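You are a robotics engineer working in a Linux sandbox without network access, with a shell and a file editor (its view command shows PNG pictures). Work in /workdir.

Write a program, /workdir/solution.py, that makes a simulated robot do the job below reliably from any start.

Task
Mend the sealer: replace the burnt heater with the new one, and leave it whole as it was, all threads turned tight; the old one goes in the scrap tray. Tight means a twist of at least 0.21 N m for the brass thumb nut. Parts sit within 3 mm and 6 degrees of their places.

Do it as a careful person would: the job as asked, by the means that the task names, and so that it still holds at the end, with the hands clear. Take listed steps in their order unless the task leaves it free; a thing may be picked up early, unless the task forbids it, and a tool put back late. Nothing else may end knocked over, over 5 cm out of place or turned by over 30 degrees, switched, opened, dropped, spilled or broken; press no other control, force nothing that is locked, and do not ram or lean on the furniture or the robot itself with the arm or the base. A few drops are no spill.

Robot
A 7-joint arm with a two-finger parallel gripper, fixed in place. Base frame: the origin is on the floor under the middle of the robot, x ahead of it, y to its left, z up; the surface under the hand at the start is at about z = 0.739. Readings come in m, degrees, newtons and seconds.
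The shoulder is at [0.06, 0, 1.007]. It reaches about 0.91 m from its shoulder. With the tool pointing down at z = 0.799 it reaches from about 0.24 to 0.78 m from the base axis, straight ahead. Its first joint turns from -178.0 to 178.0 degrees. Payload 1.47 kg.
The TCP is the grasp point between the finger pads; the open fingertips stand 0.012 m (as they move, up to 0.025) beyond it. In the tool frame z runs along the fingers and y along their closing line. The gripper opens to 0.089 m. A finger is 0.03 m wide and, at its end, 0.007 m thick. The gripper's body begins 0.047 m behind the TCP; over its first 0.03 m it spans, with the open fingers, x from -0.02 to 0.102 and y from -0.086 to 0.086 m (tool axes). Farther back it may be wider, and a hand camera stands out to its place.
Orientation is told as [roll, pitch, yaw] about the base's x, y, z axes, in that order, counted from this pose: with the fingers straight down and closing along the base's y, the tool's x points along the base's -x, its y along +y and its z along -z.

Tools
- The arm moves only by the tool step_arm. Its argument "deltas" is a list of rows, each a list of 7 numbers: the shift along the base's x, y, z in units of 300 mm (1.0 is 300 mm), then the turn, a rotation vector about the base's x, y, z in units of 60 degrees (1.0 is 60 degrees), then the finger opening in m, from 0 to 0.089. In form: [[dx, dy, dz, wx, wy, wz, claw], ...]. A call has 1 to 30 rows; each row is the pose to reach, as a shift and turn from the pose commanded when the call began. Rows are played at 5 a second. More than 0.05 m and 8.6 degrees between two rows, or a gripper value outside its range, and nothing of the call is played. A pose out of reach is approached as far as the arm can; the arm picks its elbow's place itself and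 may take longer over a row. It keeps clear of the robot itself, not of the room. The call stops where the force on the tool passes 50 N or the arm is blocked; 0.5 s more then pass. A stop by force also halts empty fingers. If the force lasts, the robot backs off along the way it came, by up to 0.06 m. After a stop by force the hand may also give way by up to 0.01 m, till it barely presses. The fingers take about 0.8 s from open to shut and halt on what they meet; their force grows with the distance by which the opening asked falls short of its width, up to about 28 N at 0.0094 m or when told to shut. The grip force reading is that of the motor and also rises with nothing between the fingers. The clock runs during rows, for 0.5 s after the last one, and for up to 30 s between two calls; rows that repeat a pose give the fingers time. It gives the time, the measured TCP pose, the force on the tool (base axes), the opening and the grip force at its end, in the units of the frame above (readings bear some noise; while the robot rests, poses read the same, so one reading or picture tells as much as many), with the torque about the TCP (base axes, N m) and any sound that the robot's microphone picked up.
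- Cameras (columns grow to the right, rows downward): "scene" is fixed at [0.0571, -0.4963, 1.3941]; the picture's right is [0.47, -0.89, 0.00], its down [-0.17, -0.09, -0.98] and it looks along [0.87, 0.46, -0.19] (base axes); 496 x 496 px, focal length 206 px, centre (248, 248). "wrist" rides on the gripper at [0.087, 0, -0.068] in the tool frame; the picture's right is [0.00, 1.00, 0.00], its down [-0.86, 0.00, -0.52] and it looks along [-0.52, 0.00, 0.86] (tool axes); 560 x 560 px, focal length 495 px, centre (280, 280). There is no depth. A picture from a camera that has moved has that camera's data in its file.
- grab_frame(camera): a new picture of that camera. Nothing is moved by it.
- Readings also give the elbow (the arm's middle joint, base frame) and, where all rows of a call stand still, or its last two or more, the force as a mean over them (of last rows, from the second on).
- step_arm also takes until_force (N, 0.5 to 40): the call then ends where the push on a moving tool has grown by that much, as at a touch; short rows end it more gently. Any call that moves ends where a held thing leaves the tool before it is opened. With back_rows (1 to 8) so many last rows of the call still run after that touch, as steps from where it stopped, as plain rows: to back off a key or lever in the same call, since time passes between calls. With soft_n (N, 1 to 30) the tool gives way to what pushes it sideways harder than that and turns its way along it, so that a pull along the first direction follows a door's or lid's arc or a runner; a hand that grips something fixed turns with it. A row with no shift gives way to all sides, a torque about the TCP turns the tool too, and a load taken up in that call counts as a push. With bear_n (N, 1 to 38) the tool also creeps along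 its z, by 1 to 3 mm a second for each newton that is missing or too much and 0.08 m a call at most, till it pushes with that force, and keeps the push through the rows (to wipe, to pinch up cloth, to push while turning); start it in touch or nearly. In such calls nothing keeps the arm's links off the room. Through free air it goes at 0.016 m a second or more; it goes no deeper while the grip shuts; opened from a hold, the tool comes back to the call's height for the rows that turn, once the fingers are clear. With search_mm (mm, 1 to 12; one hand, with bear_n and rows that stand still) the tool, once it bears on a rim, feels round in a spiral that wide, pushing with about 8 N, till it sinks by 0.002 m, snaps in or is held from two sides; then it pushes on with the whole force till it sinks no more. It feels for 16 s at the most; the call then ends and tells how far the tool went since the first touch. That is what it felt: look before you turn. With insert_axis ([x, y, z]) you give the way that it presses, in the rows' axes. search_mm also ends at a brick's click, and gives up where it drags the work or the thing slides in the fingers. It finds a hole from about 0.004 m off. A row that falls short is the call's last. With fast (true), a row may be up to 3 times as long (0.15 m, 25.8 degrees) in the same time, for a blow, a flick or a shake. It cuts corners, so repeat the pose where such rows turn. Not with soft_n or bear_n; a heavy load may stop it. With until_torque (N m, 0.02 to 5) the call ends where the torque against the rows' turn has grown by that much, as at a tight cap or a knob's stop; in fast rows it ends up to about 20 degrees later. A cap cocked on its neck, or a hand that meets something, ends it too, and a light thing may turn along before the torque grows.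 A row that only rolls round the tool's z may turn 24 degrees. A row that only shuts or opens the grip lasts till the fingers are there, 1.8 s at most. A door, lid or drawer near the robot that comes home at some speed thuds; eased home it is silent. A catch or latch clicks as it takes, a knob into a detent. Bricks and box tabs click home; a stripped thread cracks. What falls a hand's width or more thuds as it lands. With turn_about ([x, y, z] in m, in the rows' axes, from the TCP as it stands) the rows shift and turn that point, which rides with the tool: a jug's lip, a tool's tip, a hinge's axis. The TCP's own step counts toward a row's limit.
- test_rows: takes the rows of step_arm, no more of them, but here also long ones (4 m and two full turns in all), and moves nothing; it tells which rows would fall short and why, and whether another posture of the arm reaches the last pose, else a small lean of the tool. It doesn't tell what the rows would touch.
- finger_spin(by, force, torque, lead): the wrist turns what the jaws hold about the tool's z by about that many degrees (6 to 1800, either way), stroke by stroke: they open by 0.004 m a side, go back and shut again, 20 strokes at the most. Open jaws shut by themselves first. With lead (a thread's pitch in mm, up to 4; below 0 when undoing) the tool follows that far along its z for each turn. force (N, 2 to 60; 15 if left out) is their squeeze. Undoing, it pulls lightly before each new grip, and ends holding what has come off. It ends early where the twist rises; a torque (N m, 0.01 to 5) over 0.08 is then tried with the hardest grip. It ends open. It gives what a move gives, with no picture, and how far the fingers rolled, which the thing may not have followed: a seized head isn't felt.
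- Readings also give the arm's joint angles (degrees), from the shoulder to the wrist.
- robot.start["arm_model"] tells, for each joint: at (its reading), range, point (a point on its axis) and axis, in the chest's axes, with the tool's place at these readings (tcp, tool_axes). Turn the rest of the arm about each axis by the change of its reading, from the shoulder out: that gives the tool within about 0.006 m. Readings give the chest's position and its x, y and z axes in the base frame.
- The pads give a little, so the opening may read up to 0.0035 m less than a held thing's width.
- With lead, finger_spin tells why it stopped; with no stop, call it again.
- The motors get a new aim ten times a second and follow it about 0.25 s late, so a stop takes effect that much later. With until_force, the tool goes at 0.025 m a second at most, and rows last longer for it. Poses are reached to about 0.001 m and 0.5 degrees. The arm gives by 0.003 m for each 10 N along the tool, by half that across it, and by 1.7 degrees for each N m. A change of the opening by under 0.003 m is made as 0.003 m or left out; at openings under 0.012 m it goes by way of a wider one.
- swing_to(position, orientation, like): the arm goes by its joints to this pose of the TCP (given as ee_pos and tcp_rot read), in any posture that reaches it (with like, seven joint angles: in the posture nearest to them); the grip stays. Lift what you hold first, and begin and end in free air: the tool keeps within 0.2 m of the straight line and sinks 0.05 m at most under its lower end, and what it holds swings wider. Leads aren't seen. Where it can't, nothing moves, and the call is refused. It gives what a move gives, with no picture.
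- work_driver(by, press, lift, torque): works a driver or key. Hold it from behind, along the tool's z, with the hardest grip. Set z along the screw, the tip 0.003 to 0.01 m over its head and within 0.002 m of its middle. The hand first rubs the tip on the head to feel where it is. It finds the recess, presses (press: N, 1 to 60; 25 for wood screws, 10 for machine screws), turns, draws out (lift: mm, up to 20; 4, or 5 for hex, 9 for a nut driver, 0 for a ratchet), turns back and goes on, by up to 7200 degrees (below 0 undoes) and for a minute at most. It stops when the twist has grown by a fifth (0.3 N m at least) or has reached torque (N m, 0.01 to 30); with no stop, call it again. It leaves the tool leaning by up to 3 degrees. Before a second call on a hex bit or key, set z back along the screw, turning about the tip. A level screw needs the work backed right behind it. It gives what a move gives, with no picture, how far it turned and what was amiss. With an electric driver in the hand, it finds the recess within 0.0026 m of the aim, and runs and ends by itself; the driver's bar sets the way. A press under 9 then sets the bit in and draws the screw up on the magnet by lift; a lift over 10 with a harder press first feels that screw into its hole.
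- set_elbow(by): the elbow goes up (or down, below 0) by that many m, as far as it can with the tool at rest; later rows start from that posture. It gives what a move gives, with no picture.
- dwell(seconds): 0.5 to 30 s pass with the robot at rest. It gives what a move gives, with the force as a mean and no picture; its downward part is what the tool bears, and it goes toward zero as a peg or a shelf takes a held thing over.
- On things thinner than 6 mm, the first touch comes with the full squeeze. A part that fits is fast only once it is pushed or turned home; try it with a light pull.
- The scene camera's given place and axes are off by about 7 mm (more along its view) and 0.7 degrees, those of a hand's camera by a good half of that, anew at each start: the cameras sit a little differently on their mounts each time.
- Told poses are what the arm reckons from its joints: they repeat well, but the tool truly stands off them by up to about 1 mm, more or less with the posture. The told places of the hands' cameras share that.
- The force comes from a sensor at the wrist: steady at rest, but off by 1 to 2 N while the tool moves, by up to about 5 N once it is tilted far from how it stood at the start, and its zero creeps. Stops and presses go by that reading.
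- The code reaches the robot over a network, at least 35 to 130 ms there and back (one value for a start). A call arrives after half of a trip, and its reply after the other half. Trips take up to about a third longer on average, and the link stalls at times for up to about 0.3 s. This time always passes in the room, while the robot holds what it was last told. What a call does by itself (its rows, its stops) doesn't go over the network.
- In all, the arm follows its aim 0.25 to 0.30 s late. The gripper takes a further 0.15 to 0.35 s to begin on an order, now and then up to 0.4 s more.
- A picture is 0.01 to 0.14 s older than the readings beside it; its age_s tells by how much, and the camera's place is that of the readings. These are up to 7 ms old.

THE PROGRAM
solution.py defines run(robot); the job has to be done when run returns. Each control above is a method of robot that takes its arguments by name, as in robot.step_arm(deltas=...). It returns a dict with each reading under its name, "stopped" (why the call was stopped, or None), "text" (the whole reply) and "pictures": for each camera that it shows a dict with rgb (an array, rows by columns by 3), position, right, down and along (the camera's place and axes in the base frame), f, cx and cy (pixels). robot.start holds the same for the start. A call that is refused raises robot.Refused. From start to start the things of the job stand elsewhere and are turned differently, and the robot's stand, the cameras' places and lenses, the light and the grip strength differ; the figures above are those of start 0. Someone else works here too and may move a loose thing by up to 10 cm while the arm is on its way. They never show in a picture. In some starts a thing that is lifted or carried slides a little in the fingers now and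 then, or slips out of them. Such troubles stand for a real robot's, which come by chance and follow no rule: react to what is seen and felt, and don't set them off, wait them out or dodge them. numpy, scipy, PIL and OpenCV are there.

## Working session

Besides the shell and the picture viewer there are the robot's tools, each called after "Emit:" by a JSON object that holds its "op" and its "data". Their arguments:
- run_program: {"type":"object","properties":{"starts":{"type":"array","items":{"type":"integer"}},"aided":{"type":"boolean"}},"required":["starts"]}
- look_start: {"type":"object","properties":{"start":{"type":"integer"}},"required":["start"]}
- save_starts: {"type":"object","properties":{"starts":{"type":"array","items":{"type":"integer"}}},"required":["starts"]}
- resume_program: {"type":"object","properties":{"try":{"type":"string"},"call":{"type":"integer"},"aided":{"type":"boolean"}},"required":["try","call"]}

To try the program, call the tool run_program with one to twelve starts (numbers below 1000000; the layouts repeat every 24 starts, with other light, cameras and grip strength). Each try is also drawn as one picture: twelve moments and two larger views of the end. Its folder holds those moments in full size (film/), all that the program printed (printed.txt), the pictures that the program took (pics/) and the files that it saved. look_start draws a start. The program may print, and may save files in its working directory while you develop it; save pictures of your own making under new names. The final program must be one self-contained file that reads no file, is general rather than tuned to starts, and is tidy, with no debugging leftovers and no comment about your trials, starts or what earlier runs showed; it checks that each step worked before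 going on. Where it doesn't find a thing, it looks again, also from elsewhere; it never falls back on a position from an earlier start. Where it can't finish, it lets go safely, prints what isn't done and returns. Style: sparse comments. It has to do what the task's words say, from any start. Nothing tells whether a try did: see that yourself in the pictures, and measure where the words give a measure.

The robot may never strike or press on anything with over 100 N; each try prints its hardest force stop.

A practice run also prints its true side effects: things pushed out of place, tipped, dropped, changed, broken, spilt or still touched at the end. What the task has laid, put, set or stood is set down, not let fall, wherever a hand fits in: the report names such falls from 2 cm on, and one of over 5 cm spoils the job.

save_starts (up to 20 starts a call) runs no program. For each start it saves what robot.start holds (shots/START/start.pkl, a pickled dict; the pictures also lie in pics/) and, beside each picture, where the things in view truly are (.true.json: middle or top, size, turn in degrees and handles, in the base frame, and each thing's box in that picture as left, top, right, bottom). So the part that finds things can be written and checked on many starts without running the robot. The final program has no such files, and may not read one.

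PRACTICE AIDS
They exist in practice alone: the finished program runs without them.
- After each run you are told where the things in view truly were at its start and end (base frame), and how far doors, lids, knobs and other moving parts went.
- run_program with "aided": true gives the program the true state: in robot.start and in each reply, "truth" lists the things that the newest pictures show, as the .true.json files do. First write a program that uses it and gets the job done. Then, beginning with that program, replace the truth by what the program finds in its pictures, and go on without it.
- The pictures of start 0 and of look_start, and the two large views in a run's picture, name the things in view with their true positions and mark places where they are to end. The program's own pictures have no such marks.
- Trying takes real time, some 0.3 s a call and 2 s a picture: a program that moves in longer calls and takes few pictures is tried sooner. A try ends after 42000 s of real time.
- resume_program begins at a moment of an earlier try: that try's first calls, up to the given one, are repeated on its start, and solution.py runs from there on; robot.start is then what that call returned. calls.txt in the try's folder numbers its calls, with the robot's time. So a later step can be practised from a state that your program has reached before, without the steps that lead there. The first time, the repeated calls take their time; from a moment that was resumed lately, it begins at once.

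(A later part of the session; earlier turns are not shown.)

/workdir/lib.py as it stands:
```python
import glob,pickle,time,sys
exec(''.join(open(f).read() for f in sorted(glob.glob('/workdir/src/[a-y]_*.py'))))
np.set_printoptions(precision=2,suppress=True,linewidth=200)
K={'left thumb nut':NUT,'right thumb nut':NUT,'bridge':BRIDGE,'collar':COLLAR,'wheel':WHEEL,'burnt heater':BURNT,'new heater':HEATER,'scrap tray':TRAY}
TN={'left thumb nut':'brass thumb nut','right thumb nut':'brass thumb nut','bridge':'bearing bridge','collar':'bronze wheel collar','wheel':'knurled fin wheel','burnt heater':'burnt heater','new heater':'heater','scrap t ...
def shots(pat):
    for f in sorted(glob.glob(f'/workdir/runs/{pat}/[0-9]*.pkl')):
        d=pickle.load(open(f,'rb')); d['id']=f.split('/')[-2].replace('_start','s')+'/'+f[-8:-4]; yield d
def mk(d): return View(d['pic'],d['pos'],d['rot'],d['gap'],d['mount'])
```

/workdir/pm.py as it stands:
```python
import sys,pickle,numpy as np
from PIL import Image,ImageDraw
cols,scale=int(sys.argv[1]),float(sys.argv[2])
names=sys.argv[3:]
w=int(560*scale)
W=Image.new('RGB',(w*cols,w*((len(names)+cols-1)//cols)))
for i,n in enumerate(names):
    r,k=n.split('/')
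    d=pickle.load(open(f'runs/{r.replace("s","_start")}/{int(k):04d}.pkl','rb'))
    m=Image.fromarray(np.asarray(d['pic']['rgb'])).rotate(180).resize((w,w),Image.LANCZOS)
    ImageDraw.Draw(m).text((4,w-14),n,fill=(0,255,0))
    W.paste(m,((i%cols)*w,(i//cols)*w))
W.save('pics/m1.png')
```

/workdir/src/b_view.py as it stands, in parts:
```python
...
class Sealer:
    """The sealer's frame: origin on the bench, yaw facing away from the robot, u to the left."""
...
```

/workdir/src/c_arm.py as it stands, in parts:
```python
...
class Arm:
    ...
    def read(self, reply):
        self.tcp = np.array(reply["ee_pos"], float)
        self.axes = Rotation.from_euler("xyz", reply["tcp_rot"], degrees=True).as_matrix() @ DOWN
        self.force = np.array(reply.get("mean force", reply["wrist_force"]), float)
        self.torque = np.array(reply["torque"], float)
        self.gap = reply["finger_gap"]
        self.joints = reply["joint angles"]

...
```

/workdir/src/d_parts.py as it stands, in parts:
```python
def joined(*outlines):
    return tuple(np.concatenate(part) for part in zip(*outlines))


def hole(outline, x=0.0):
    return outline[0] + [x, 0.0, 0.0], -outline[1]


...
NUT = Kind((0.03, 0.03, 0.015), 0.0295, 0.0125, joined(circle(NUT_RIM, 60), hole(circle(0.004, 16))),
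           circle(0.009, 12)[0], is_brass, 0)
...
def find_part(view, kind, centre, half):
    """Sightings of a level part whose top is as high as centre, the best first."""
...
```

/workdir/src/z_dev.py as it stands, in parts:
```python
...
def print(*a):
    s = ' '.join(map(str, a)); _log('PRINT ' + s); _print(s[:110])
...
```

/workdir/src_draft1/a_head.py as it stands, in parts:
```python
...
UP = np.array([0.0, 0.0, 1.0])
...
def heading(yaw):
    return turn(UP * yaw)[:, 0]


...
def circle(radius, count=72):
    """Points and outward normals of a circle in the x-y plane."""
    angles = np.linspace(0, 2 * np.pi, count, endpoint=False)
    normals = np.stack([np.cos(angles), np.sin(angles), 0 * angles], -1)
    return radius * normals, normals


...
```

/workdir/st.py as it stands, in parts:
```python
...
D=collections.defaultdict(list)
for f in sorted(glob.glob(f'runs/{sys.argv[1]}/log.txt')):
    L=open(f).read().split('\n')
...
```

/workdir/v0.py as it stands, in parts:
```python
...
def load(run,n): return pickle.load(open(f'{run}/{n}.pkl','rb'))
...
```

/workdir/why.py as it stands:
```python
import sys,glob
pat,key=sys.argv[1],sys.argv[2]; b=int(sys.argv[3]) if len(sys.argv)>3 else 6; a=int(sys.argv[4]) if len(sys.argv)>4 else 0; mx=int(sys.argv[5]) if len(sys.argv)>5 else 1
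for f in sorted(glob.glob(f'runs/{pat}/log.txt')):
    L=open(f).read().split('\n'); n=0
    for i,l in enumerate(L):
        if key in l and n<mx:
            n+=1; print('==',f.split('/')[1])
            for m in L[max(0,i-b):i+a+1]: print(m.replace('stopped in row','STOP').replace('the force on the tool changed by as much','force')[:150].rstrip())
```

Emit:
{"op": "run_program", "data": {"starts": [1,2,3,4,6,7,8,9,10,11,14,16], "aided": true}}

```text
start 1: the program ran to its end; ended at 1025 s after 510 calls; force stops 0; side effects: none; picture: runs/011_start1/film.png
truly, at the start (base frame, m): insulating washer middle [0.654, -0.172, 0.794], turned -86.0 degrees; insulating washer middle [0.658, -0.241, 0.794], turned -86.0 degrees; heater middle [0.537, -0.164, 0.76], turned -85.0 degrees; heater middle [0.658, -0.241, 0.81], turned -86.0 degrees; knurled fin wheel middle [0.654, -0.172, 0.835], turned -86.0 degrees; knurled fin wheel middle [0.658, -0.241, 0.835], turned -86.0 degrees; bearing bridge middle [0.656, -0.207, 0.866], turned -86.0 degrees; brass thumb nut middle [0.65, -0.107, 0.879], turned -86.0 degrees; brass thumb nut middle [0.662, -0.307, 0.879], turned -86.0 degrees; burnt heater middle [0.654, -0.172, 0.81], turned -86.0 degrees; scrap tray top [0.824, 0.164, 0.753], turned -86.0 degrees
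truly, at the end (base frame, m): insulating washer middle [0.654, -0.172, 0.794], turned -86.0 degrees; insulating washer middle [0.658, -0.241, 0.794], turned -86.0 degrees; heater middle [0.653, -0.172, 0.81], turned -25.0 degrees; heater middle [0.658, -0.241, 0.81], turned -86.0 degrees; knurled fin wheel middle [0.654, -0.172, 0.835], turned -86.0 degrees; knurled fin wheel middle [0.658, -0.241, 0.835], turned -86.0 degrees; bearing bridge middle [0.656, -0.207, 0.866], turned -86.0 degrees; brass thumb nut middle [0.65, -0.107, 0.879], turned -49.0 degrees; brass thumb nut middle [0.662, -0.307, 0.879], turned -67.0 degrees; burnt heater middle [0.819, 0.164, 0.764], turned 1.0 degrees; scrap tray top [0.824, 0.164, 0.753], turned -86.0 degrees
Trying again: a move was stopped (stopped in row 6: the held thing left the tool; the commanded pose is now th
Trying again: a move was stopped (stopped in row 4: the held thing left the tool; the commanded pose is now th
The sealer is mended.

start 2: the program ran to its end; ended at 925 s after 479 calls; force stops 0; side effects: none; picture: runs/011_start2/film.png
truly, at the start (base frame, m): insulating washer middle [0.592, 0.368, 0.785], turned -41.0 degrees; insulating washer middle [0.644, 0.323, 0.785], turned -41.0 degrees; heater middle [0.297, 0.494, 0.751], turned -172.0 degrees; heater middle [0.644, 0.323, 0.801], turned -41.0 degrees; knurled fin wheel middle [0.592, 0.368, 0.825], turned -41.0 degrees; knurled fin wheel middle [0.644, 0.323, 0.825], turned -41.0 degrees; bronze wheel collar middle [0.592, 0.368, 0.845], turned -41.0 degrees; bronze wheel collar middle [0.644, 0.323, 0.845], turned -41.0 degrees; bearing bridge middle [0.618, 0.346, 0.857], turned -41.0 degrees; brass thumb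 nut middle [0.542, 0.411, 0.869], turned -41.0 degrees; brass thumb nut middle [0.694, 0.281, 0.869], turned -41.0 degrees; burnt heater middle [0.592, 0.368, 0.801], turned -41.0 degrees; scrap tray top [0.469, 0.725, 0.744], turned -41.0 degrees
truly, at the end (base frame, m): knurled fin wheel middle [0.592, 0.368, 0.825], turned -41.0 degrees; knurled fin wheel middle [0.644, 0.323, 0.825], turned -41.0 degrees; bearing bridge middle [0.618, 0.346, 0.857], turned -41.0 degrees; brass thumb nut middle [0.542, 0.411, 0.869], turned -16.0 degrees; brass thumb nut middle [0.694, 0.281, 0.869], turned -15.0 degrees; burnt heater middle [0.466, 0.721, 0.755], turned 74.0 degrees; scrap tray top [0.469, 0.725, 0.744], turned -41.0 degrees
The sealer is mended.

start 3: the program ran to its end; ended at 952 s after 484 calls; force stops 0; side effects: none; picture: runs/011_start3/film.png
truly, at the start (base frame, m): heater middle [0.607, 0.042, 0.756], turned 150.0 degrees; heater middle [0.672, -0.194, 0.806], turned -89.0 degrees; knurled fin wheel middle [0.671, -0.126, 0.831], turned -89.0 degrees; knurled fin wheel middle [0.672, -0.195, 0.831], turned -89.0 degrees; bearing bridge middle [0.671, -0.16, 0.862], turned -89.0 degrees; brass thumb nut middle [0.672, -0.26, 0.875], turned -89.0 degrees; scrap tray top [0.858, 0.202, 0.749], turned -89.0 degrees
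truly, at the end (base frame, m): heater middle [0.672, -0.194, 0.806], turned -89.0 degrees; knurled fin wheel middle [0.671, -0.125, 0.831], turned -89.0 degrees; knurled fin wheel middle [0.672, -0.195, 0.831], turned -89.0 degrees; bearing bridge middle [0.671, -0.16, 0.862], turned -90.0 degrees; brass thumb nut middle [0.672, -0.26, 0.875], turned -60.0 degrees; burnt heater middle [0.857, 0.202, 0.76], turned -14.0 degrees; scrap tray top [0.858, 0.202, 0.749], turned -89.0 degrees
Trying again: the burnt heater is not where it was
The sealer is mended.

start 4: the program ran to its end; ended at 2254 s after 1168 calls; force stops 0; side effects: none; picture: runs/011_start4/film.png
truly, at the start (base frame, m): insulating washer middle [0.646, -0.144, 0.777], turned -86.0 degrees; insulating washer middle [0.651, -0.213, 0.777], turned -86.0 degrees; heater middle [0.515, 0.101, 0.743], turned 56.0 degrees; heater middle [0.651, -0.213, 0.793], turned -86.0 degrees; knurled fin wheel middle [0.646, -0.144, 0.817], turned -86.0 degrees; knurled fin wheel middle [0.651, -0.213, 0.817], turned -86.0 degrees; bronze wheel collar middle [0.651, -0.213, 0.837], turned -86.0 degrees; bearing bridge middle [0.648, -0.179, 0.849], turned -86.0 degrees; brass thumb nut middle [0.641, -0.079, 0.861], turned -86.0 degrees; brass thumb nut middle [0.656, -0.278, 0.861], turned -86.0 degrees; burnt heater middle [0.646, -0.144, 0.793], turned -86.0 degrees; scrap tray top [0.81, 0.195, 0.736], turned -86.0 degrees
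truly, at the end (base frame, m): insulating washer middle [0.645, -0.144, 0.777], turned -86.0 degrees; knurled fin wheel middle [0.646, -0.144, 0.817], turned -86.0 degrees; knurled fin wheel middle [0.651, -0.213, 0.817], turned -86.0 degrees; bronze wheel collar middle [0.646, -0.145, 0.837], turned -86.0 degrees; bearing bridge middle [0.648, -0.178, 0.849], turned -85.0 degrees; brass thumb nut middle [0.641, -0.079, 0.862], turned -40.0 degrees; brass thumb nut middle [0.656, -0.278, 0.861], turned 59.0 degrees; burnt heater middle [0.811, 0.195, 0.747], turned 5.0 degrees; scrap tray top [0.81, 0.195, 0.736], turned -86.0 degrees
Trying again: a move was stopped (stopped in row 5: the held thing left the tool; the commanded pose is now th
Trying again: the bridge slid in the fingers
Trying again: a move was stopped (stopped in row 7: the held thing left the tool; the commanded pose is now th
Trying again: the right thumb nut was not seen on its seat
Trying again: the right thumb nut was not seen on its seat
Trying again: the right thumb nut was not gripped
Trying again: the right thumb nut was not seen on its seat
Stopped because the right thumb nut was not seen on its seat. Not done: screw the right thumb nut tight.

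start 6: the program ran to its end; ended at 947 s after 480 calls; force stops 0; side effects: none; picture: runs/011_start6/film.png
truly, at the start (base frame, m): insulating washer middle [0.65, -0.224, 0.777], turned -91.0 degrees; insulating washer middle [0.649, -0.293, 0.777], turned -91.0 degrees; heater middle [0.712, -0.06, 0.743], turned -22.0 degrees; heater middle [0.649, -0.293, 0.793], turned -91.0 degrees; knurled fin wheel middle [0.65, -0.224, 0.818], turned -91.0 degrees; knurled fin wheel middle [0.649, -0.293, 0.818], turned -91.0 degrees; bronze wheel collar middle [0.65, -0.224, 0.837], turned -91.0 degrees; bronze wheel collar middle [0.649, -0.293, 0.837], turned -91.0 degrees; bearing bridge middle [0.649, -0.258, 0.849], turned -91.0 degrees; brass thumb nut middle [0.651, -0.158, 0.862], turned -91.0 degrees; brass thumb nut middle [0.648, -0.358, 0.862], turned -91.0 degrees; burnt heater middle [0.65, -0.224, 0.793], turned -91.0 degrees; scrap tray top [0.844, 0.099, 0.736], turned -91.0 degrees
truly, at the end (base frame, m): knurled fin wheel middle [0.65, -0.224, 0.818], turned -91.0 degrees; knurled fin wheel middle [0.649, -0.293, 0.818], turned -91.0 degrees; bearing bridge middle [0.649, -0.258, 0.849], turned -91.0 degrees; brass thumb nut middle [0.651, -0.158, 0.862], turned -53.0 degrees; brass thumb nut middle [0.648, -0.358, 0.862], turned -67.0 degrees; burnt heater middle [0.844, 0.1, 0.747], turned -11.0 degrees; scrap tray top [0.844, 0.099, 0.736], turned -91.0 degrees
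The sealer is mended.

start 7: the program ran to its end; ended at 2764 s after 1147 calls; force stops 0; side effects: none; picture: runs/011_start7/film.png
truly, at the start (base frame, m): insulating washer middle [0.629, -0.311, 0.779], turned -99.0 degrees; insulating washer middle [0.618, -0.379, 0.779], turned -99.0 degrees; heater middle [0.666, -0.046, 0.745], turned -3.0 degrees; heater middle [0.618, -0.379, 0.795], turned -99.0 degrees; knurled fin wheel middle [0.629, -0.311, 0.82], turned -99.0 degrees; knurled fin wheel middle [0.618, -0.379, 0.82], turned -99.0 degrees; bronze wheel collar middle [0.629, -0.311, 0.839], turned -99.0 degrees; bronze wheel collar middle [0.618, -0.379, 0.839], turned -99.0 degrees; bearing bridge middle [0.623, -0.345, 0.851], turned -99.0 degrees; brass thumb nut middle [0.639, -0.247, 0.864], turned -99.0 degrees; brass thumb nut middle [0.608, -0.444, 0.864], turned -99.0 degrees; burnt heater middle [0.629, -0.311, 0.795], turned -99.0 degrees; scrap tray top [0.866, -0.019, 0.738], turned -99.0 degrees
truly, at the end (base frame, m): insulating washer middle [0.618, -0.379, 0.779], turned -99.0 degrees; knurled fin wheel middle [0.628, -0.311, 0.82], turned -98.0 degrees; knurled fin wheel middle [0.618, -0.379, 0.82], turned -99.0 degrees; bearing bridge middle [0.623, -0.345, 0.851], turned -99.0 degrees; brass thumb nut middle [0.608, -0.444, 0.864], turned -5.0 degrees; burnt heater middle [0.861, -0.019, 0.749], turned -9.0 degrees; scrap tray top [0.866, -0.019, 0.738], turned -99.0 degrees
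Trying again: a move was stopped (stopped in row 9: the held thing left the tool; the commanded pose is now th
Trying again: a move was stopped (stopped in row 9: the held thing left the tool; the commanded pose is now th
Trying again: the right thumb nut was not seen on its seat
Trying again: the right thumb nut was not seen on its seat
Trying again: the right thumb nut was not seen on its seat
Trying again: a move was stopped (stopped in row 21: the held thing left the tool; the commanded pose is now t
Stopped because the right thumb nut was not seen on its seat. Not done: screw the right thumb nut tight.

start 8: the program ran to its end; ended at 946 s after 482 calls; force stops 0; side effects: none; picture: runs/011_start8/film.png
truly, at the start (base frame, m): insulating washer middle [0.264, -0.597, 0.783], turned -143.0 degrees; heater middle [0.238, -0.472, 0.749], turned 96.0 degrees; knurled fin wheel middle [0.264, -0.597, 0.824], turned -143.0 degrees; knurled fin wheel middle [0.209, -0.639, 0.824], turned -143.0 degrees; bronze wheel collar middle [0.264, -0.597, 0.843], turned -143.0 degrees; bearing bridge middle [0.236, -0.618, 0.855], turned -143.0 degrees; brass thumb nut middle [0.316, -0.557, 0.868], turned -143.0 degrees; brass thumb nut middle [0.157, -0.679, 0.868], turned -143.0 degrees; burnt heater middle [0.264, -0.597, 0.799], turned -143.0 degrees; scrap tray top [0.638, -0.551, 0.742], turned -143.0 degrees
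truly, at the end (base frame, m): knurled fin wheel middle [0.264, -0.597, 0.824], turned -143.0 degrees; knurled fin wheel middle [0.209, -0.639, 0.824], turned -143.0 degrees; bearing bridge middle [0.236, -0.618, 0.855], turned -142.0 degrees; brass thumb nut middle [0.316, -0.557, 0.868], turned -105.0 degrees; brass thumb nut middle [0.157, -0.679, 0.868], turned -117.0 degrees; burnt heater middle [0.637, -0.551, 0.753], turned -63.0 degrees; scrap tray top [0.638, -0.55, 0.742], turned -143.0 degrees
The sealer is mended.

start 9: the program ran to its end; ended at 1107 s after 548 calls; force stops 0; side effects: none; picture: runs/011_start9/film.png
truly, at the start (base frame, m): heater middle [0.543, -0.339, 0.757], turned -94.0 degrees; knurled fin wheel middle [0.452, -0.517, 0.831], turned -125.0 degrees; knurled fin wheel middle [0.412, -0.573, 0.831], turned -125.0 degrees; bearing bridge middle [0.432, -0.545, 0.863], turned -125.0 degrees; brass thumb nut middle [0.49, -0.464, 0.875], turned -125.0 degrees; brass thumb nut middle [0.374, -0.627, 0.875], turned -125.0 degrees; scrap tray top [0.795, -0.361, 0.75], turned -125.0 degrees
truly, at the end (base frame, m): knurled fin wheel middle [0.452, -0.517, 0.831], turned -126.0 degrees; knurled fin wheel middle [0.412, -0.573, 0.831], turned -125.0 degrees; bearing bridge middle [0.433, -0.545, 0.863], turned -125.0 degrees; brass thumb nut middle [0.49, -0.464, 0.875], turned -85.0 degrees; brass thumb nut middle [0.374, -0.627, 0.875], turned -63.0 degrees; burnt heater middle [0.793, -0.359, 0.761], turned -35.0 degrees; scrap tray top [0.795, -0.361, 0.75], turned -125.0 degrees
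Trying again: the wheel did not come off
The sealer is mended.

start 10: the program ran to its end; ended at 1108 s after 526 calls; force stops 0; side effects: none; picture: runs/011_start10/film.png
truly, at the start (base frame, m): insulating washer middle [0.703, 0.194, 0.793], turned -58.0 degrees; insulating washer middle [0.74, 0.135, 0.793], turned -58.0 degrees; heater middle [0.595, 0.365, 0.759], turned 62.0 degrees; heater middle [0.74, 0.136, 0.809], turned -58.0 degrees; knurled fin wheel middle [0.703, 0.194, 0.834], turned -58.0 degrees; knurled fin wheel middle [0.74, 0.135, 0.834], turned -58.0 degrees; bronze wheel collar middle [0.703, 0.194, 0.853], turned -58.0 degrees; bearing bridge middle [0.722, 0.165, 0.865], turned -58.0 degrees; brass thumb nut middle [0.668, 0.249, 0.878], turned -58.0 degrees; brass thumb nut middle [0.775, 0.08, 0.878], turned -58.0 degrees; burnt heater middle [0.703, 0.194, 0.809], turned -58.0 degrees; scrap tray top [0.689, 0.57, 0.752], turned -58.0 degrees
truly, at the end (base frame, m): knurled fin wheel middle [0.703, 0.194, 0.834], turned -58.0 degrees; knurled fin wheel middle [0.74, 0.135, 0.834], turned -58.0 degrees; bearing bridge middle [0.721, 0.165, 0.865], turned -58.0 degrees; brass thumb nut middle [0.668, 0.249, 0.878], turned -21.0 degrees; brass thumb nut middle [0.775, 0.08, 0.878], turned 38.0 degrees; burnt heater middle [0.682, 0.563, 0.763], turned 27.0 degrees; scrap tray top [0.689, 0.57, 0.752], turned -58.0 degrees
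The sealer is mended.

start 11: the program ran to its end; ended at 882 s after 466 calls; force stops 0; side effects: none; picture: runs/011_start11/film.png
truly, at the start (base frame, m): heater middle [0.537, 0.222, 0.746], turned 35.0 degrees; knurled fin wheel middle [0.551, 0.387, 0.821], turned -42.0 degrees; knurled fin wheel middle [0.602, 0.341, 0.821], turned -42.0 degrees; bearing bridge middle [0.577, 0.364, 0.852], turned -42.0 degrees; brass thumb nut middle [0.503, 0.431, 0.865], turned -42.0 degrees; brass thumb nut middle [0.651, 0.297, 0.865], turned -42.0 degrees; scrap tray top [0.36, 0.497, 0.739], turned -100.0 degrees
truly, at the end (base frame, m): knurled fin wheel middle [0.551, 0.387, 0.821], turned -42.0 degrees; knurled fin wheel middle [0.602, 0.341, 0.821], turned -42.0 degrees; bearing bridge middle [0.577, 0.364, 0.852], turned -42.0 degrees; brass thumb nut middle [0.503, 0.431, 0.865], turned -15.0 degrees; brass thumb nut middle [0.651, 0.297, 0.865], turned -12.0 degrees; burnt heater middle [0.36, 0.497, 0.75], turned -40.0 degrees; scrap tray top [0.36, 0.497, 0.739], turned -100.0 degrees; scrap tray middle [0.36, 0.497, 0.75], turned -100.0 degrees
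The sealer is mended.

start 14: the program ran to its end; ended at 1080 s after 522 calls; force stops 0; side effects: none; picture: runs/011_start14/film.png
truly, at the start (base frame, m): insulating washer middle [0.713, 0.122, 0.783], turned -55.0 degrees; insulating washer middle [0.753, 0.065, 0.783], turned -55.0 degrees; heater middle [0.635, -0.001, 0.749], turned 98.0 degrees; heater middle [0.753, 0.065, 0.799], turned -55.0 degrees; knurled fin wheel middle [0.713, 0.122, 0.824], turned -55.0 degrees; knurled fin wheel middle [0.753, 0.065, 0.824], turned -55.0 degrees; bronze wheel collar middle [0.713, 0.122, 0.843], turned -55.0 degrees; bronze wheel collar middle [0.753, 0.065, 0.843], turned -55.0 degrees; bearing bridge middle [0.733, 0.093, 0.855], turned -55.0 degrees; brass thumb nut middle [0.676, 0.175, 0.868], turned -55.0 degrees; brass thumb nut middle [0.79, 0.011, 0.868], turned -55.0 degrees; burnt heater middle [0.713, 0.122, 0.799], turned -55.0 degrees; scrap tray top [0.551, 0.288, 0.742], turned 83.0 degrees
truly, at the end (base frame, m): knurled fin wheel middle [0.713, 0.122, 0.824], turned -55.0 degrees; knurled fin wheel middle [0.753, 0.065, 0.824], turned -55.0 degrees; bearing bridge middle [0.733, 0.093, 0.855], turned -55.0 degrees; brass thumb nut middle [0.676, 0.175, 0.868], turned -19.0 degrees; brass thumb nut middle [0.79, 0.011, 0.868], turned -36.0 degrees; burnt heater middle [0.55, 0.288, 0.753], turned -37.0 degrees; scrap tray top [0.551, 0.288, 0.742], turned 83.0 degrees; scrap tray middle [0.551, 0.288, 0.753], turned 83.0 degrees
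The sealer is mended.

start 16: the program ran to its end; ended at 936 s after 488 calls; force stops 0; side effects: none; picture: runs/011_start16/film.png
truly, at the start (base frame, m): insulating washer middle [0.615, -0.292, 0.786], turned -104.0 degrees; insulating washer middle [0.598, -0.359, 0.786], turned -104.0 degrees; heater middle [0.708, -0.35, 0.752], turned -10.0 degrees; heater middle [0.598, -0.359, 0.802], turned -104.0 degrees; knurled fin wheel middle [0.615, -0.292, 0.826], turned -104.0 degrees; knurled fin wheel middle [0.598, -0.359, 0.826], turned -104.0 degrees; bearing bridge middle [0.606, -0.325, 0.858], turned -104.0 degrees; brass thumb nut middle [0.631, -0.228, 0.87], turned -104.0 degrees; brass thumb nut middle [0.581, -0.422, 0.87], turned -104.0 degrees; burnt heater middle [0.615, -0.292, 0.802], turned -104.0 degrees; scrap tray top [0.88, -0.024, 0.745], turned -104.0 degrees
truly, at the end (base frame, m): knurled fin wheel middle [0.615, -0.292, 0.826], turned -104.0 degrees; knurled fin wheel middle [0.598, -0.359, 0.826], turned -104.0 degrees; bearing bridge middle [0.606, -0.325, 0.858], turned -104.0 degrees; brass thumb nut middle [0.631, -0.228, 0.87], turned -77.0 degrees; brass thumb nut middle [0.581, -0.422, 0.87], turned -76.0 degrees; burnt heater middle [0.879, -0.024, 0.756], turned -17.0 degrees; scrap tray top [0.88, -0.024, 0.745], turned -104.0 degrees
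Trying again: a move was stopped (stopped in row 5: the held thing left the tool; the commanded pose is now th
The sealer is mended.
```

```bash
cd /workdir; python3 why.py '011_start*' 'not seen on its seat' 4 0 | cut -c1-120; python3 why.py '011_start9' 'did not come off' 6 10 | cut -c1-140; python3 why.py '011_start4' 'was not gripped' 6 0 | cut -c1-140; grep -B1 "held thing left" runs/011_start*/log.txt | grep -v "PRINT\|back_off\|^--" | sed 's/runs.011_start/s/;s/.log.txt//;s/ r[-0-9].* g/ g/' | cut -c1-130
```

```text
== 011_start4
524 LOOK screw_on.check_seated right thumb nut
   FIND 0.66 [4.2 0.  0. ] y0.0
525 t1003 back_off p-99.9,-0.4,177.4 r0.1,0.2,163.5 F0.6,-0.4,-0.1 T-0.09,-0.07,-0.06 g88.8 q-9,68,-12
526 t1004 back_off p-99.9,-0.4,177.4 r0.1,0.2,163.5 F0.7,-0.2,-0.2 T-0.10,-0.05,-0.06 g88.8 q-9,68,-12
PRINT Trying again: the right thumb nut was not seen on its seat
== 011_start7
513 LOOK screw_on.check_seated right thumb nut
   FIND 0.54 [ 3.1 -0.1  0.3] y0.0
514 t1086 back_off p-99.8,-1.7,178.3 r-0.3,5.9,149.3 F0.5,0.1,0.4 T-0.08,0.02,-0.04 g88.8 q-33,56,-20
515 t1086 back_off p-99.8,-1.7,178.3 r-0.3,5.9,149.3 F0.4,0.1,0.4 T-0.06,0.03,-0.03 g88.8 q-33,56,-20
PRINT Trying again: the right thumb nut was not seen on its seat
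== 011_start9
235 t468 remove.lift_off.reach_down p34.4,0.1,110.4 r-0.2,-0.1,54.6 F-0.6,0.4,-0.4 T0.10,0.01,0.01 g52.1 q1,76,73
236 t470 remove.lift_off.close_on.jaws p34.4,-0.2,110.6 r-0.1,-0.1,54.6 F-0.5,-0.7,-0.4 T0.11,0.04,0.02 g35.9 q1,76,73
237 t472 remove.lift_off.draw_off.pull p34.2,-0.2,141.0 r-0.1,-0.1,54.6 F-0.6,-1.2,-0.5 T-0.08,-0.13,0.05 g12.0 q1,74,73  STOP 11: the held 
238 t473 back_off p34.2,-0.2,141.0 r-0.1,-0.1,54.6 F0.0,-1.9,0.3 T0.22,0.06,-0.03 g12.0 q1,74,73
239 t474 back_off.jaws p34.2,-0.2,141.0 r-0.2,-0.1,54.6 F-0.2,0.5,-0.3 T0.08,0.06,0.01 g21.6 q1,74,73
240 t476 back_off p34.2,-0.9,177.8 r-0.2,-0.1,54.6 F-0.3,0.2,-0.3 T0.06,0.02,0.01 g21.6 q0,70,72
PRINT Trying again: the wheel did not come off
241 t478 remove.find_again.hover_over_seat.go_over p34.3,0.1,185.0 r-0.1,-0.1,54.6 F-0.1,0.3,-0.5 T0.04,0.04,0.01 g88.8 q0,69,72
242 LOOK remove.find_again wheel
   FIND 0.55 [-0.2  0.   0. ] y53.7
   FIND 0.49 [ 2.9  0.1 -0. ] y55.0
   FIND 0.44 [ 5.9 -0.3 -0. ] y62.2
   FIND 0.28 [ 8.9  1.5 -0. ] y58.5
   FIND 0.21 [ 6.3 -1.4 -0. ] y58.3
   FIND
   FIND
   FIND
== 011_start4
851 t1637 screw_on.screw_down.regrip.stroke p-100.2,0.6,154.6 r0.0,-0.1,-168.3 F0.2,-0.8,-0.2 T-0.03,-0.14,-0.06 g38.7 q-1,70,-37
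852 t1638 screw_on.screw_down.regrip.stroke p-99.9,-0.0,155.2 r0.0,0.1,-94.9 F0.4,-0.1,0.4 T-0.07,-0.03,-0.06 g38.7 q12,70,-106
853 t1640 screw_on.screw_down.regrip.close_on.jaws p-100.0,0.2,154.7 r0.0,0.2,-95.0 F1.2,-2.3,0.6 T-0.05,-0.16,-0.07 g7.5 q12,70,-106
854 t1640 back_off p-100.0,0.2,154.7 r0.0,0.2,-95.0 F1.0,-2.2,0.5 T-0.11,0.06,-0.03 g7.5 q12,70,-106
855 t1642 back_off.jaws p-100.0,0.2,154.7 r0.0,0.2,-95.0 F0.4,-0.5,0.2 T-0.08,-0.09,-0.05 g17.2 q12,70,-106
856 t1643 back_off p-99.2,0.3,178.1 r0.0,0.2,-95.0 F0.5,-0.3,0.1 T-0.10,-0.05,-0.06 g17.2 q12,67,-106
PRINT Trying again: the right thumb nut was not gripped
s1-276 t541 fit.take.pick_up.travel p220.3,-200.8,68.2 g35.9 q10,146,86  
s1:277 t543 fit.slide_on.go_over p196.8,-174.2,196.1 g0.0 q8,131,82 heard: thud stopped in row 6: the held thing left the tool; th
s1-304 t593 fit.take.pick_up.travel p259.9,-0.3,57.2 g32.0 q8,100,95  
s1:305 t594 fit.slide_on.go_over p260.0,0.9,168.6 g0.0 q8,94,94  stopped in row 4: the held thing left the tool; the commanded 
s16-291 t542 fit.take.pick_up.travel p259.9,0.0,56.4 g31.9 q15,90,104  
s16:292 t544 fit.slide_on.go_over p259.7,-0.6,185.7 g0.0 q15,82,102 heard: thud stopped in row 5: the held thing left the tool; th
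s4-275 t525 fit.take.pick_up.travel p220.5,-220.2,68.5 g36.0 q13,152,88  
s4:276 t526 fit.slide_on.go_over p219.8,-220.9,195.1 g20.4 q11,144,85  stopped in row 5: the held thing left the tool; the command
s4-436 t822 screw_on.take.pick_up.travel p-181.3,-119.3,57.9 g28.9 q-19,93,39  
s4:437 t824 screw_on.slide_on.go_over p-176.3,-111.1,186.5 g0.0 q-20,85,31 heard: thud stopped in row 7: the held thing left the t
s7-296 t617 fit.take.pick_up.travel p200.5,-200.7,56.3 g32.1 q-55,140,67  
s7:297 t619 fit.slide_on.go_over p114.4,-96.6,185.5 g0.0 q-61,105,57 heard: thud stopped in row 9: the held thing left the tool; t
s7-421 t848 screw_on.take.pick_up.travel p-158.5,-140.8,58.3 g29.2 q-49,90,26  
s7:422 t850 screw_on.slide_on.go_over p-147.0,-110.8,186.1 g0.0 q-50,81,6 heard: thud stopped in row 9: the held thing left the to
s7-519 t1095 screw_on.unscrew.grip_on_stud.close_on.jaws p-98.7,-0.5,145.9 g31.6 q-46,49,58  
s7:520 t1096 screw_on.unscrew.stroke p-99.7,0.2,145.8 g30.0 q-45,50,52  stopped in row 4: the held thing left the tool; the comman
s7-524 t1107 screw_on.unscrew.regrip.close_on.jaws p-99.4,-0.0,146.2 g30.8 q-45,47,59  
s7:525 t1109 screw_on.unscrew.stroke p-101.9,0.5,148.8 g30.0 q-40,58,25  stopped in row 6: the held thing left the tool; the comma
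s7-730 t1656 screw_on.unscrew.grip_on_stud.close_on.jaws p-99.1,0.0,146.4 g30.5 q-36,48,61  
s7:731 t1658 screw_on.unscrew.stroke p-100.9,0.8,146.6 g30.8 q-34,55,44  stopped in row 7: the held thing left the tool; the comma
s7-936 t2211 screw_on.unscrew.grip_on_stud.close_on.jaws p-99.6,-0.3,146.0 g30.8 q-29,49,63  
s7:937 t2213 screw_on.unscrew.stroke p-100.2,0.5,146.3 g30.8 q-26,55,46  stopped in row 7: the held thing left the tool; the comma
s7-1040 t2506 screw_on.unscrew.draw_off.pull p-100.7,-0.6,173.7 g30.0 q5,46,-72  
s7:1041 t2511 screw_on.lay_aside.set_down.go_over p-159.2,-139.8,172.1 g0.0 q-27,86,43 heard: thud stopped in row 21: the held thi
s9-236 t470 remove.lift_off.close_on.jaws p34.4,-0.2,110.6 g35.9 q1,76,73  
s9:237 t472 remove.lift_off.draw_off.pull p34.2,-0.2,141.0 g12.0 q1,74,73  stopped in row 11: the held thing left the tool; the co
```

```bash
cd /workdir && cat > drops.py <<'EOF'
from lib import *
import re
for f in sorted(glob.glob(f'runs/{sys.argv[1]}/log.txt')):
    L=open(f).read().split('\n')
    for i,l in enumerate(L):
        if 'held thing left' in l and not l.startswith('PRINT') and 'stroke' not in l:
            nxt=[m for m in L[i:] if ' LOOK ' in m]
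            if not nxt: continue
            n=int(nxt[0].split()[0]); d=pickle.load(open(f.replace('log.txt',f'{n:04d}.pkl'),'rb'))
            S=Sealer(*d['sealer']); M=np.array([heading(S.yaw+90),heading(S.yaw),UP])
            ts=[t for t in d['truth'] or [] if t['name']==TN.get(d['part'])]
            print(f.split('/')[1].replace('_start','s')+f'/{n}',d['part'],re.search(r' p\S+',L[i-1] if ' p' in L[i-1] else L[i-3])[0],'->',re.search(r' p\S+',l)[0],[(np.round(M@(t['centre']-S.origin)*1000).tolist(),t['tilt']) for t in ts])
EOF
python3 drops.py '0[01][19]_*'; python3 pm.py 4 0.68 011s4/441 011s4/443 011s4/447 011s4/524; python3 - <<'EOF'
import pickle
d=pickle.load(open('/workdir/shots/0/start.pkl','rb'))
m=d['arm_model']
print(str(m)[:1500])
EOF
```

```text
009s0/182 right thumb nut  p-98.7,0.6,161.6 ->  p-101.4,-0.6,191.6 [([201.0, -99.0, 8.0], 0), ([-100.0, 0.0, 137.0], 0)]
009s0/290 wheel  p220.7,-202.3,69.0 ->  p203.2,-182.2,196.0 [([222.0, -154.0, 14.0], 0), ([-35.0, 0.0, 86.0], 0)]
009s10/198 right thumb nut  p-102.5,-2.8,164.9 ->  p-101.6,-1.9,213.2 [([200.0, -101.0, 7.0], 0), ([-100.0, -1.0, 136.0], 0)]
011s1/281 wheel  p220.3,-200.8,68.2 ->  p196.8,-174.2,196.1 [([212.0, -214.0, 13.0], 0), ([-34.0, 0.0, 85.0], 0)]
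011s1/309 collar  p259.9,-0.3,57.2 ->  p260.0,0.9,168.6 [([260.0, 11.0, 5.0], 0)]
011s16/296 collar  p259.9,0.0,56.4 ->  p259.7,-0.6,185.7 [([260.0, 9.0, 7.0], 180)]
011s4/280 wheel  p220.5,-220.2,68.5 ->  p219.8,-220.9,195.1 [([220.0, -206.0, 13.0], 0), ([-34.0, 0.0, 85.0], 0)]
011s4/441 right thumb nut  p-181.3,-119.3,57.9 ->  p-176.3,-111.1,186.5 [([100.0, 0.0, 130.0], 0), ([-179.0, -200.0, 7.0], 180)]
011s7/301 collar  p200.5,-200.7,56.3 ->  p114.4,-96.6,185.5 [([170.0, -211.0, 6.0], 180), ([-34.0, -0.0, 105.0], 0)]
011s7/426 right thumb nut  p-158.5,-140.8,58.3 ->  p-147.0,-110.8,186.1 [([100.0, 0.0, 130.0], 0), ([-62.0, -179.0, 8.0], 180)]
011s7/1045 right thumb nut  p-100.7,-0.6,173.7 ->  p-159.2,-139.8,172.1 []
011s9/242 wheel  p34.4,-0.2,110.6 ->  p34.2,-0.2,141.0 [([34.0, -1.0, 85.0], 0), ([-35.0, -1.0, 85.0], 0)]
{'at': [33.07, -6.16, -4.18, 94.46, -0.48, 91.65, -151.08], 'range': [[-175.0, 175.0], [-116.0, 118.0], [-175.0, 175.0], [-3.0, 181.0], [-175.0, 175.0], [-95.0, 178.0], [-175.0, 175.0]], 'point': [[0.06, 0.0, 0.0], [0.06, 0.0, 0.0], [0.0337, -0.0172, 0.2913], [0.0794, 0.008, 0.2969], [0.3774, 0.1719, 0.3844], [0.3774, 0.1719, 0.3844], [0.444, 0.2086, 0.2875]], 'axis': [[0.0, 0.0, 1.0], [-0.5457, 0.838, 0.0], [-0.0899, -0.0586, 0.9942], [-0.4835, 0.8753, 0.0078], [0.875, 0.4832, 0.0293], [-0.4833, 0.8754, -0.0006], [0.0007, -0.0003, -1.0]], 'slides': [False, False, False, False, False, False, False], 'tcp': [0.4441, 0.2086, 0.1377], 'tool_axes': [[-1.0, 0.0003, -0.0007], [0.0003, 1.0, -0.0003], [0.0007, -0.0003, -1.0]]}
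```

View /workdir/pics/m1.png

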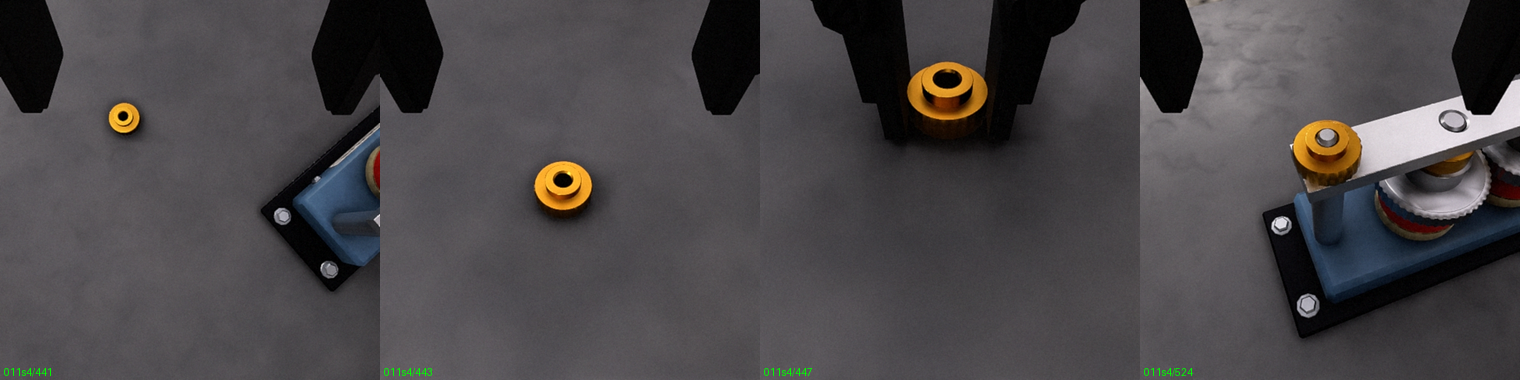

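```bash
cd /workdir && cat > t5.py <<'EOF'
from lib import *
import collections
R=collections.defaultdict(list)
for d in shots('011_*'):
    if not d['part'] or 'nut' not in d['part'] or d['held'] or not d['truth']: continue
    if d['where'].split('.')[-1] not in ('sight','look_at') or d['gap']<0.08: continue
    ts=[t for t in d['truth'] if t['name']==TN[d['part']] and t['centre'][2]<d['sealer'][0][2]+0.03]
    if not ts: continue
    t=min(ts,key=lambda t:np.linalg.norm(np.array(t['centre'])-d['pos']))
    c=np.array(t['centre'])+UP*0.0075; v=mk(d); row=[]
    for k in [NUT]+[NUT._replace(outline=joined(circle(r,40),hole(circle(0.004,16))),face=circle(0.0065,12)[0]) for r in (0.008,0.0085,0.009)]:
        f=find_part(v,k,c,0.01); row.append(f[0].score if f else 0)
    R[d['where'].split('.')[-1],t['tilt']>90].append(row)
for k,v in R.items(): print(k,len(v),np.min(v,0),np.max(v,0))
EOF
python3 t5.py; grep "LOOK.*collar" runs/011_start16/log.txt | cut -c1-60; python3 - <<'EOF'
import pickle,numpy as np,glob
from PIL import Image
ims=[]
for f in sorted(glob.glob('/workdir/runs/011_start16/0*.pkl'))+sorted(glob.glob('/workdir/runs/011_start7/0*.pkl')):
    d=pickle.load(open(f,'rb'))
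    if d['part']=='collar' and d['where'].endswith('sight') and d['gap']<0.05:
        ims.append(Image.fromarray(np.asarray(d['pic']['rgb'])).rotate(180).crop((190,60,370,240)).resize((360,360),Image.LANCZOS)); print([t['tilt'] for t in d['truth'] if 'collar' in t['name']])
W=Image.new('RGB',(360*len(ims),360))
for i,m in enumerate(ims): W.paste(m,(360*i,0))
W.save('/workdir/pics/m1.png')
EOF
```

```text
('sight', False) 24 [0.77 0.28 0.28 0.28] [0.86 0.32 0.31 0.32]
('look_at', True) 4 [0.37 0.29 0.3  0.28] [0.88 0.66 0.69 0.69]
('sight', True) 7 [0.71 0.53 0.6  0.56] [0.87 0.57 0.68 0.6 ]
206 LOOK remove.lay_aside.set_down.has_slid collar true-held
286 LOOK fit.take.pick_up.sight collar
290 LOOK fit.take.pick_up.sight collar
296 LOOK fit.find_again.locate.look_at collar
298 LOOK fit.take.pick_up.sight collar
302 LOOK fit.take.pick_up.sight collar
305 LOOK fit.slide_on.has_slid collar true-held collar [-0. 
311 LOOK fit.check_seated collar
[0]
[180]
[0]
[180]
```

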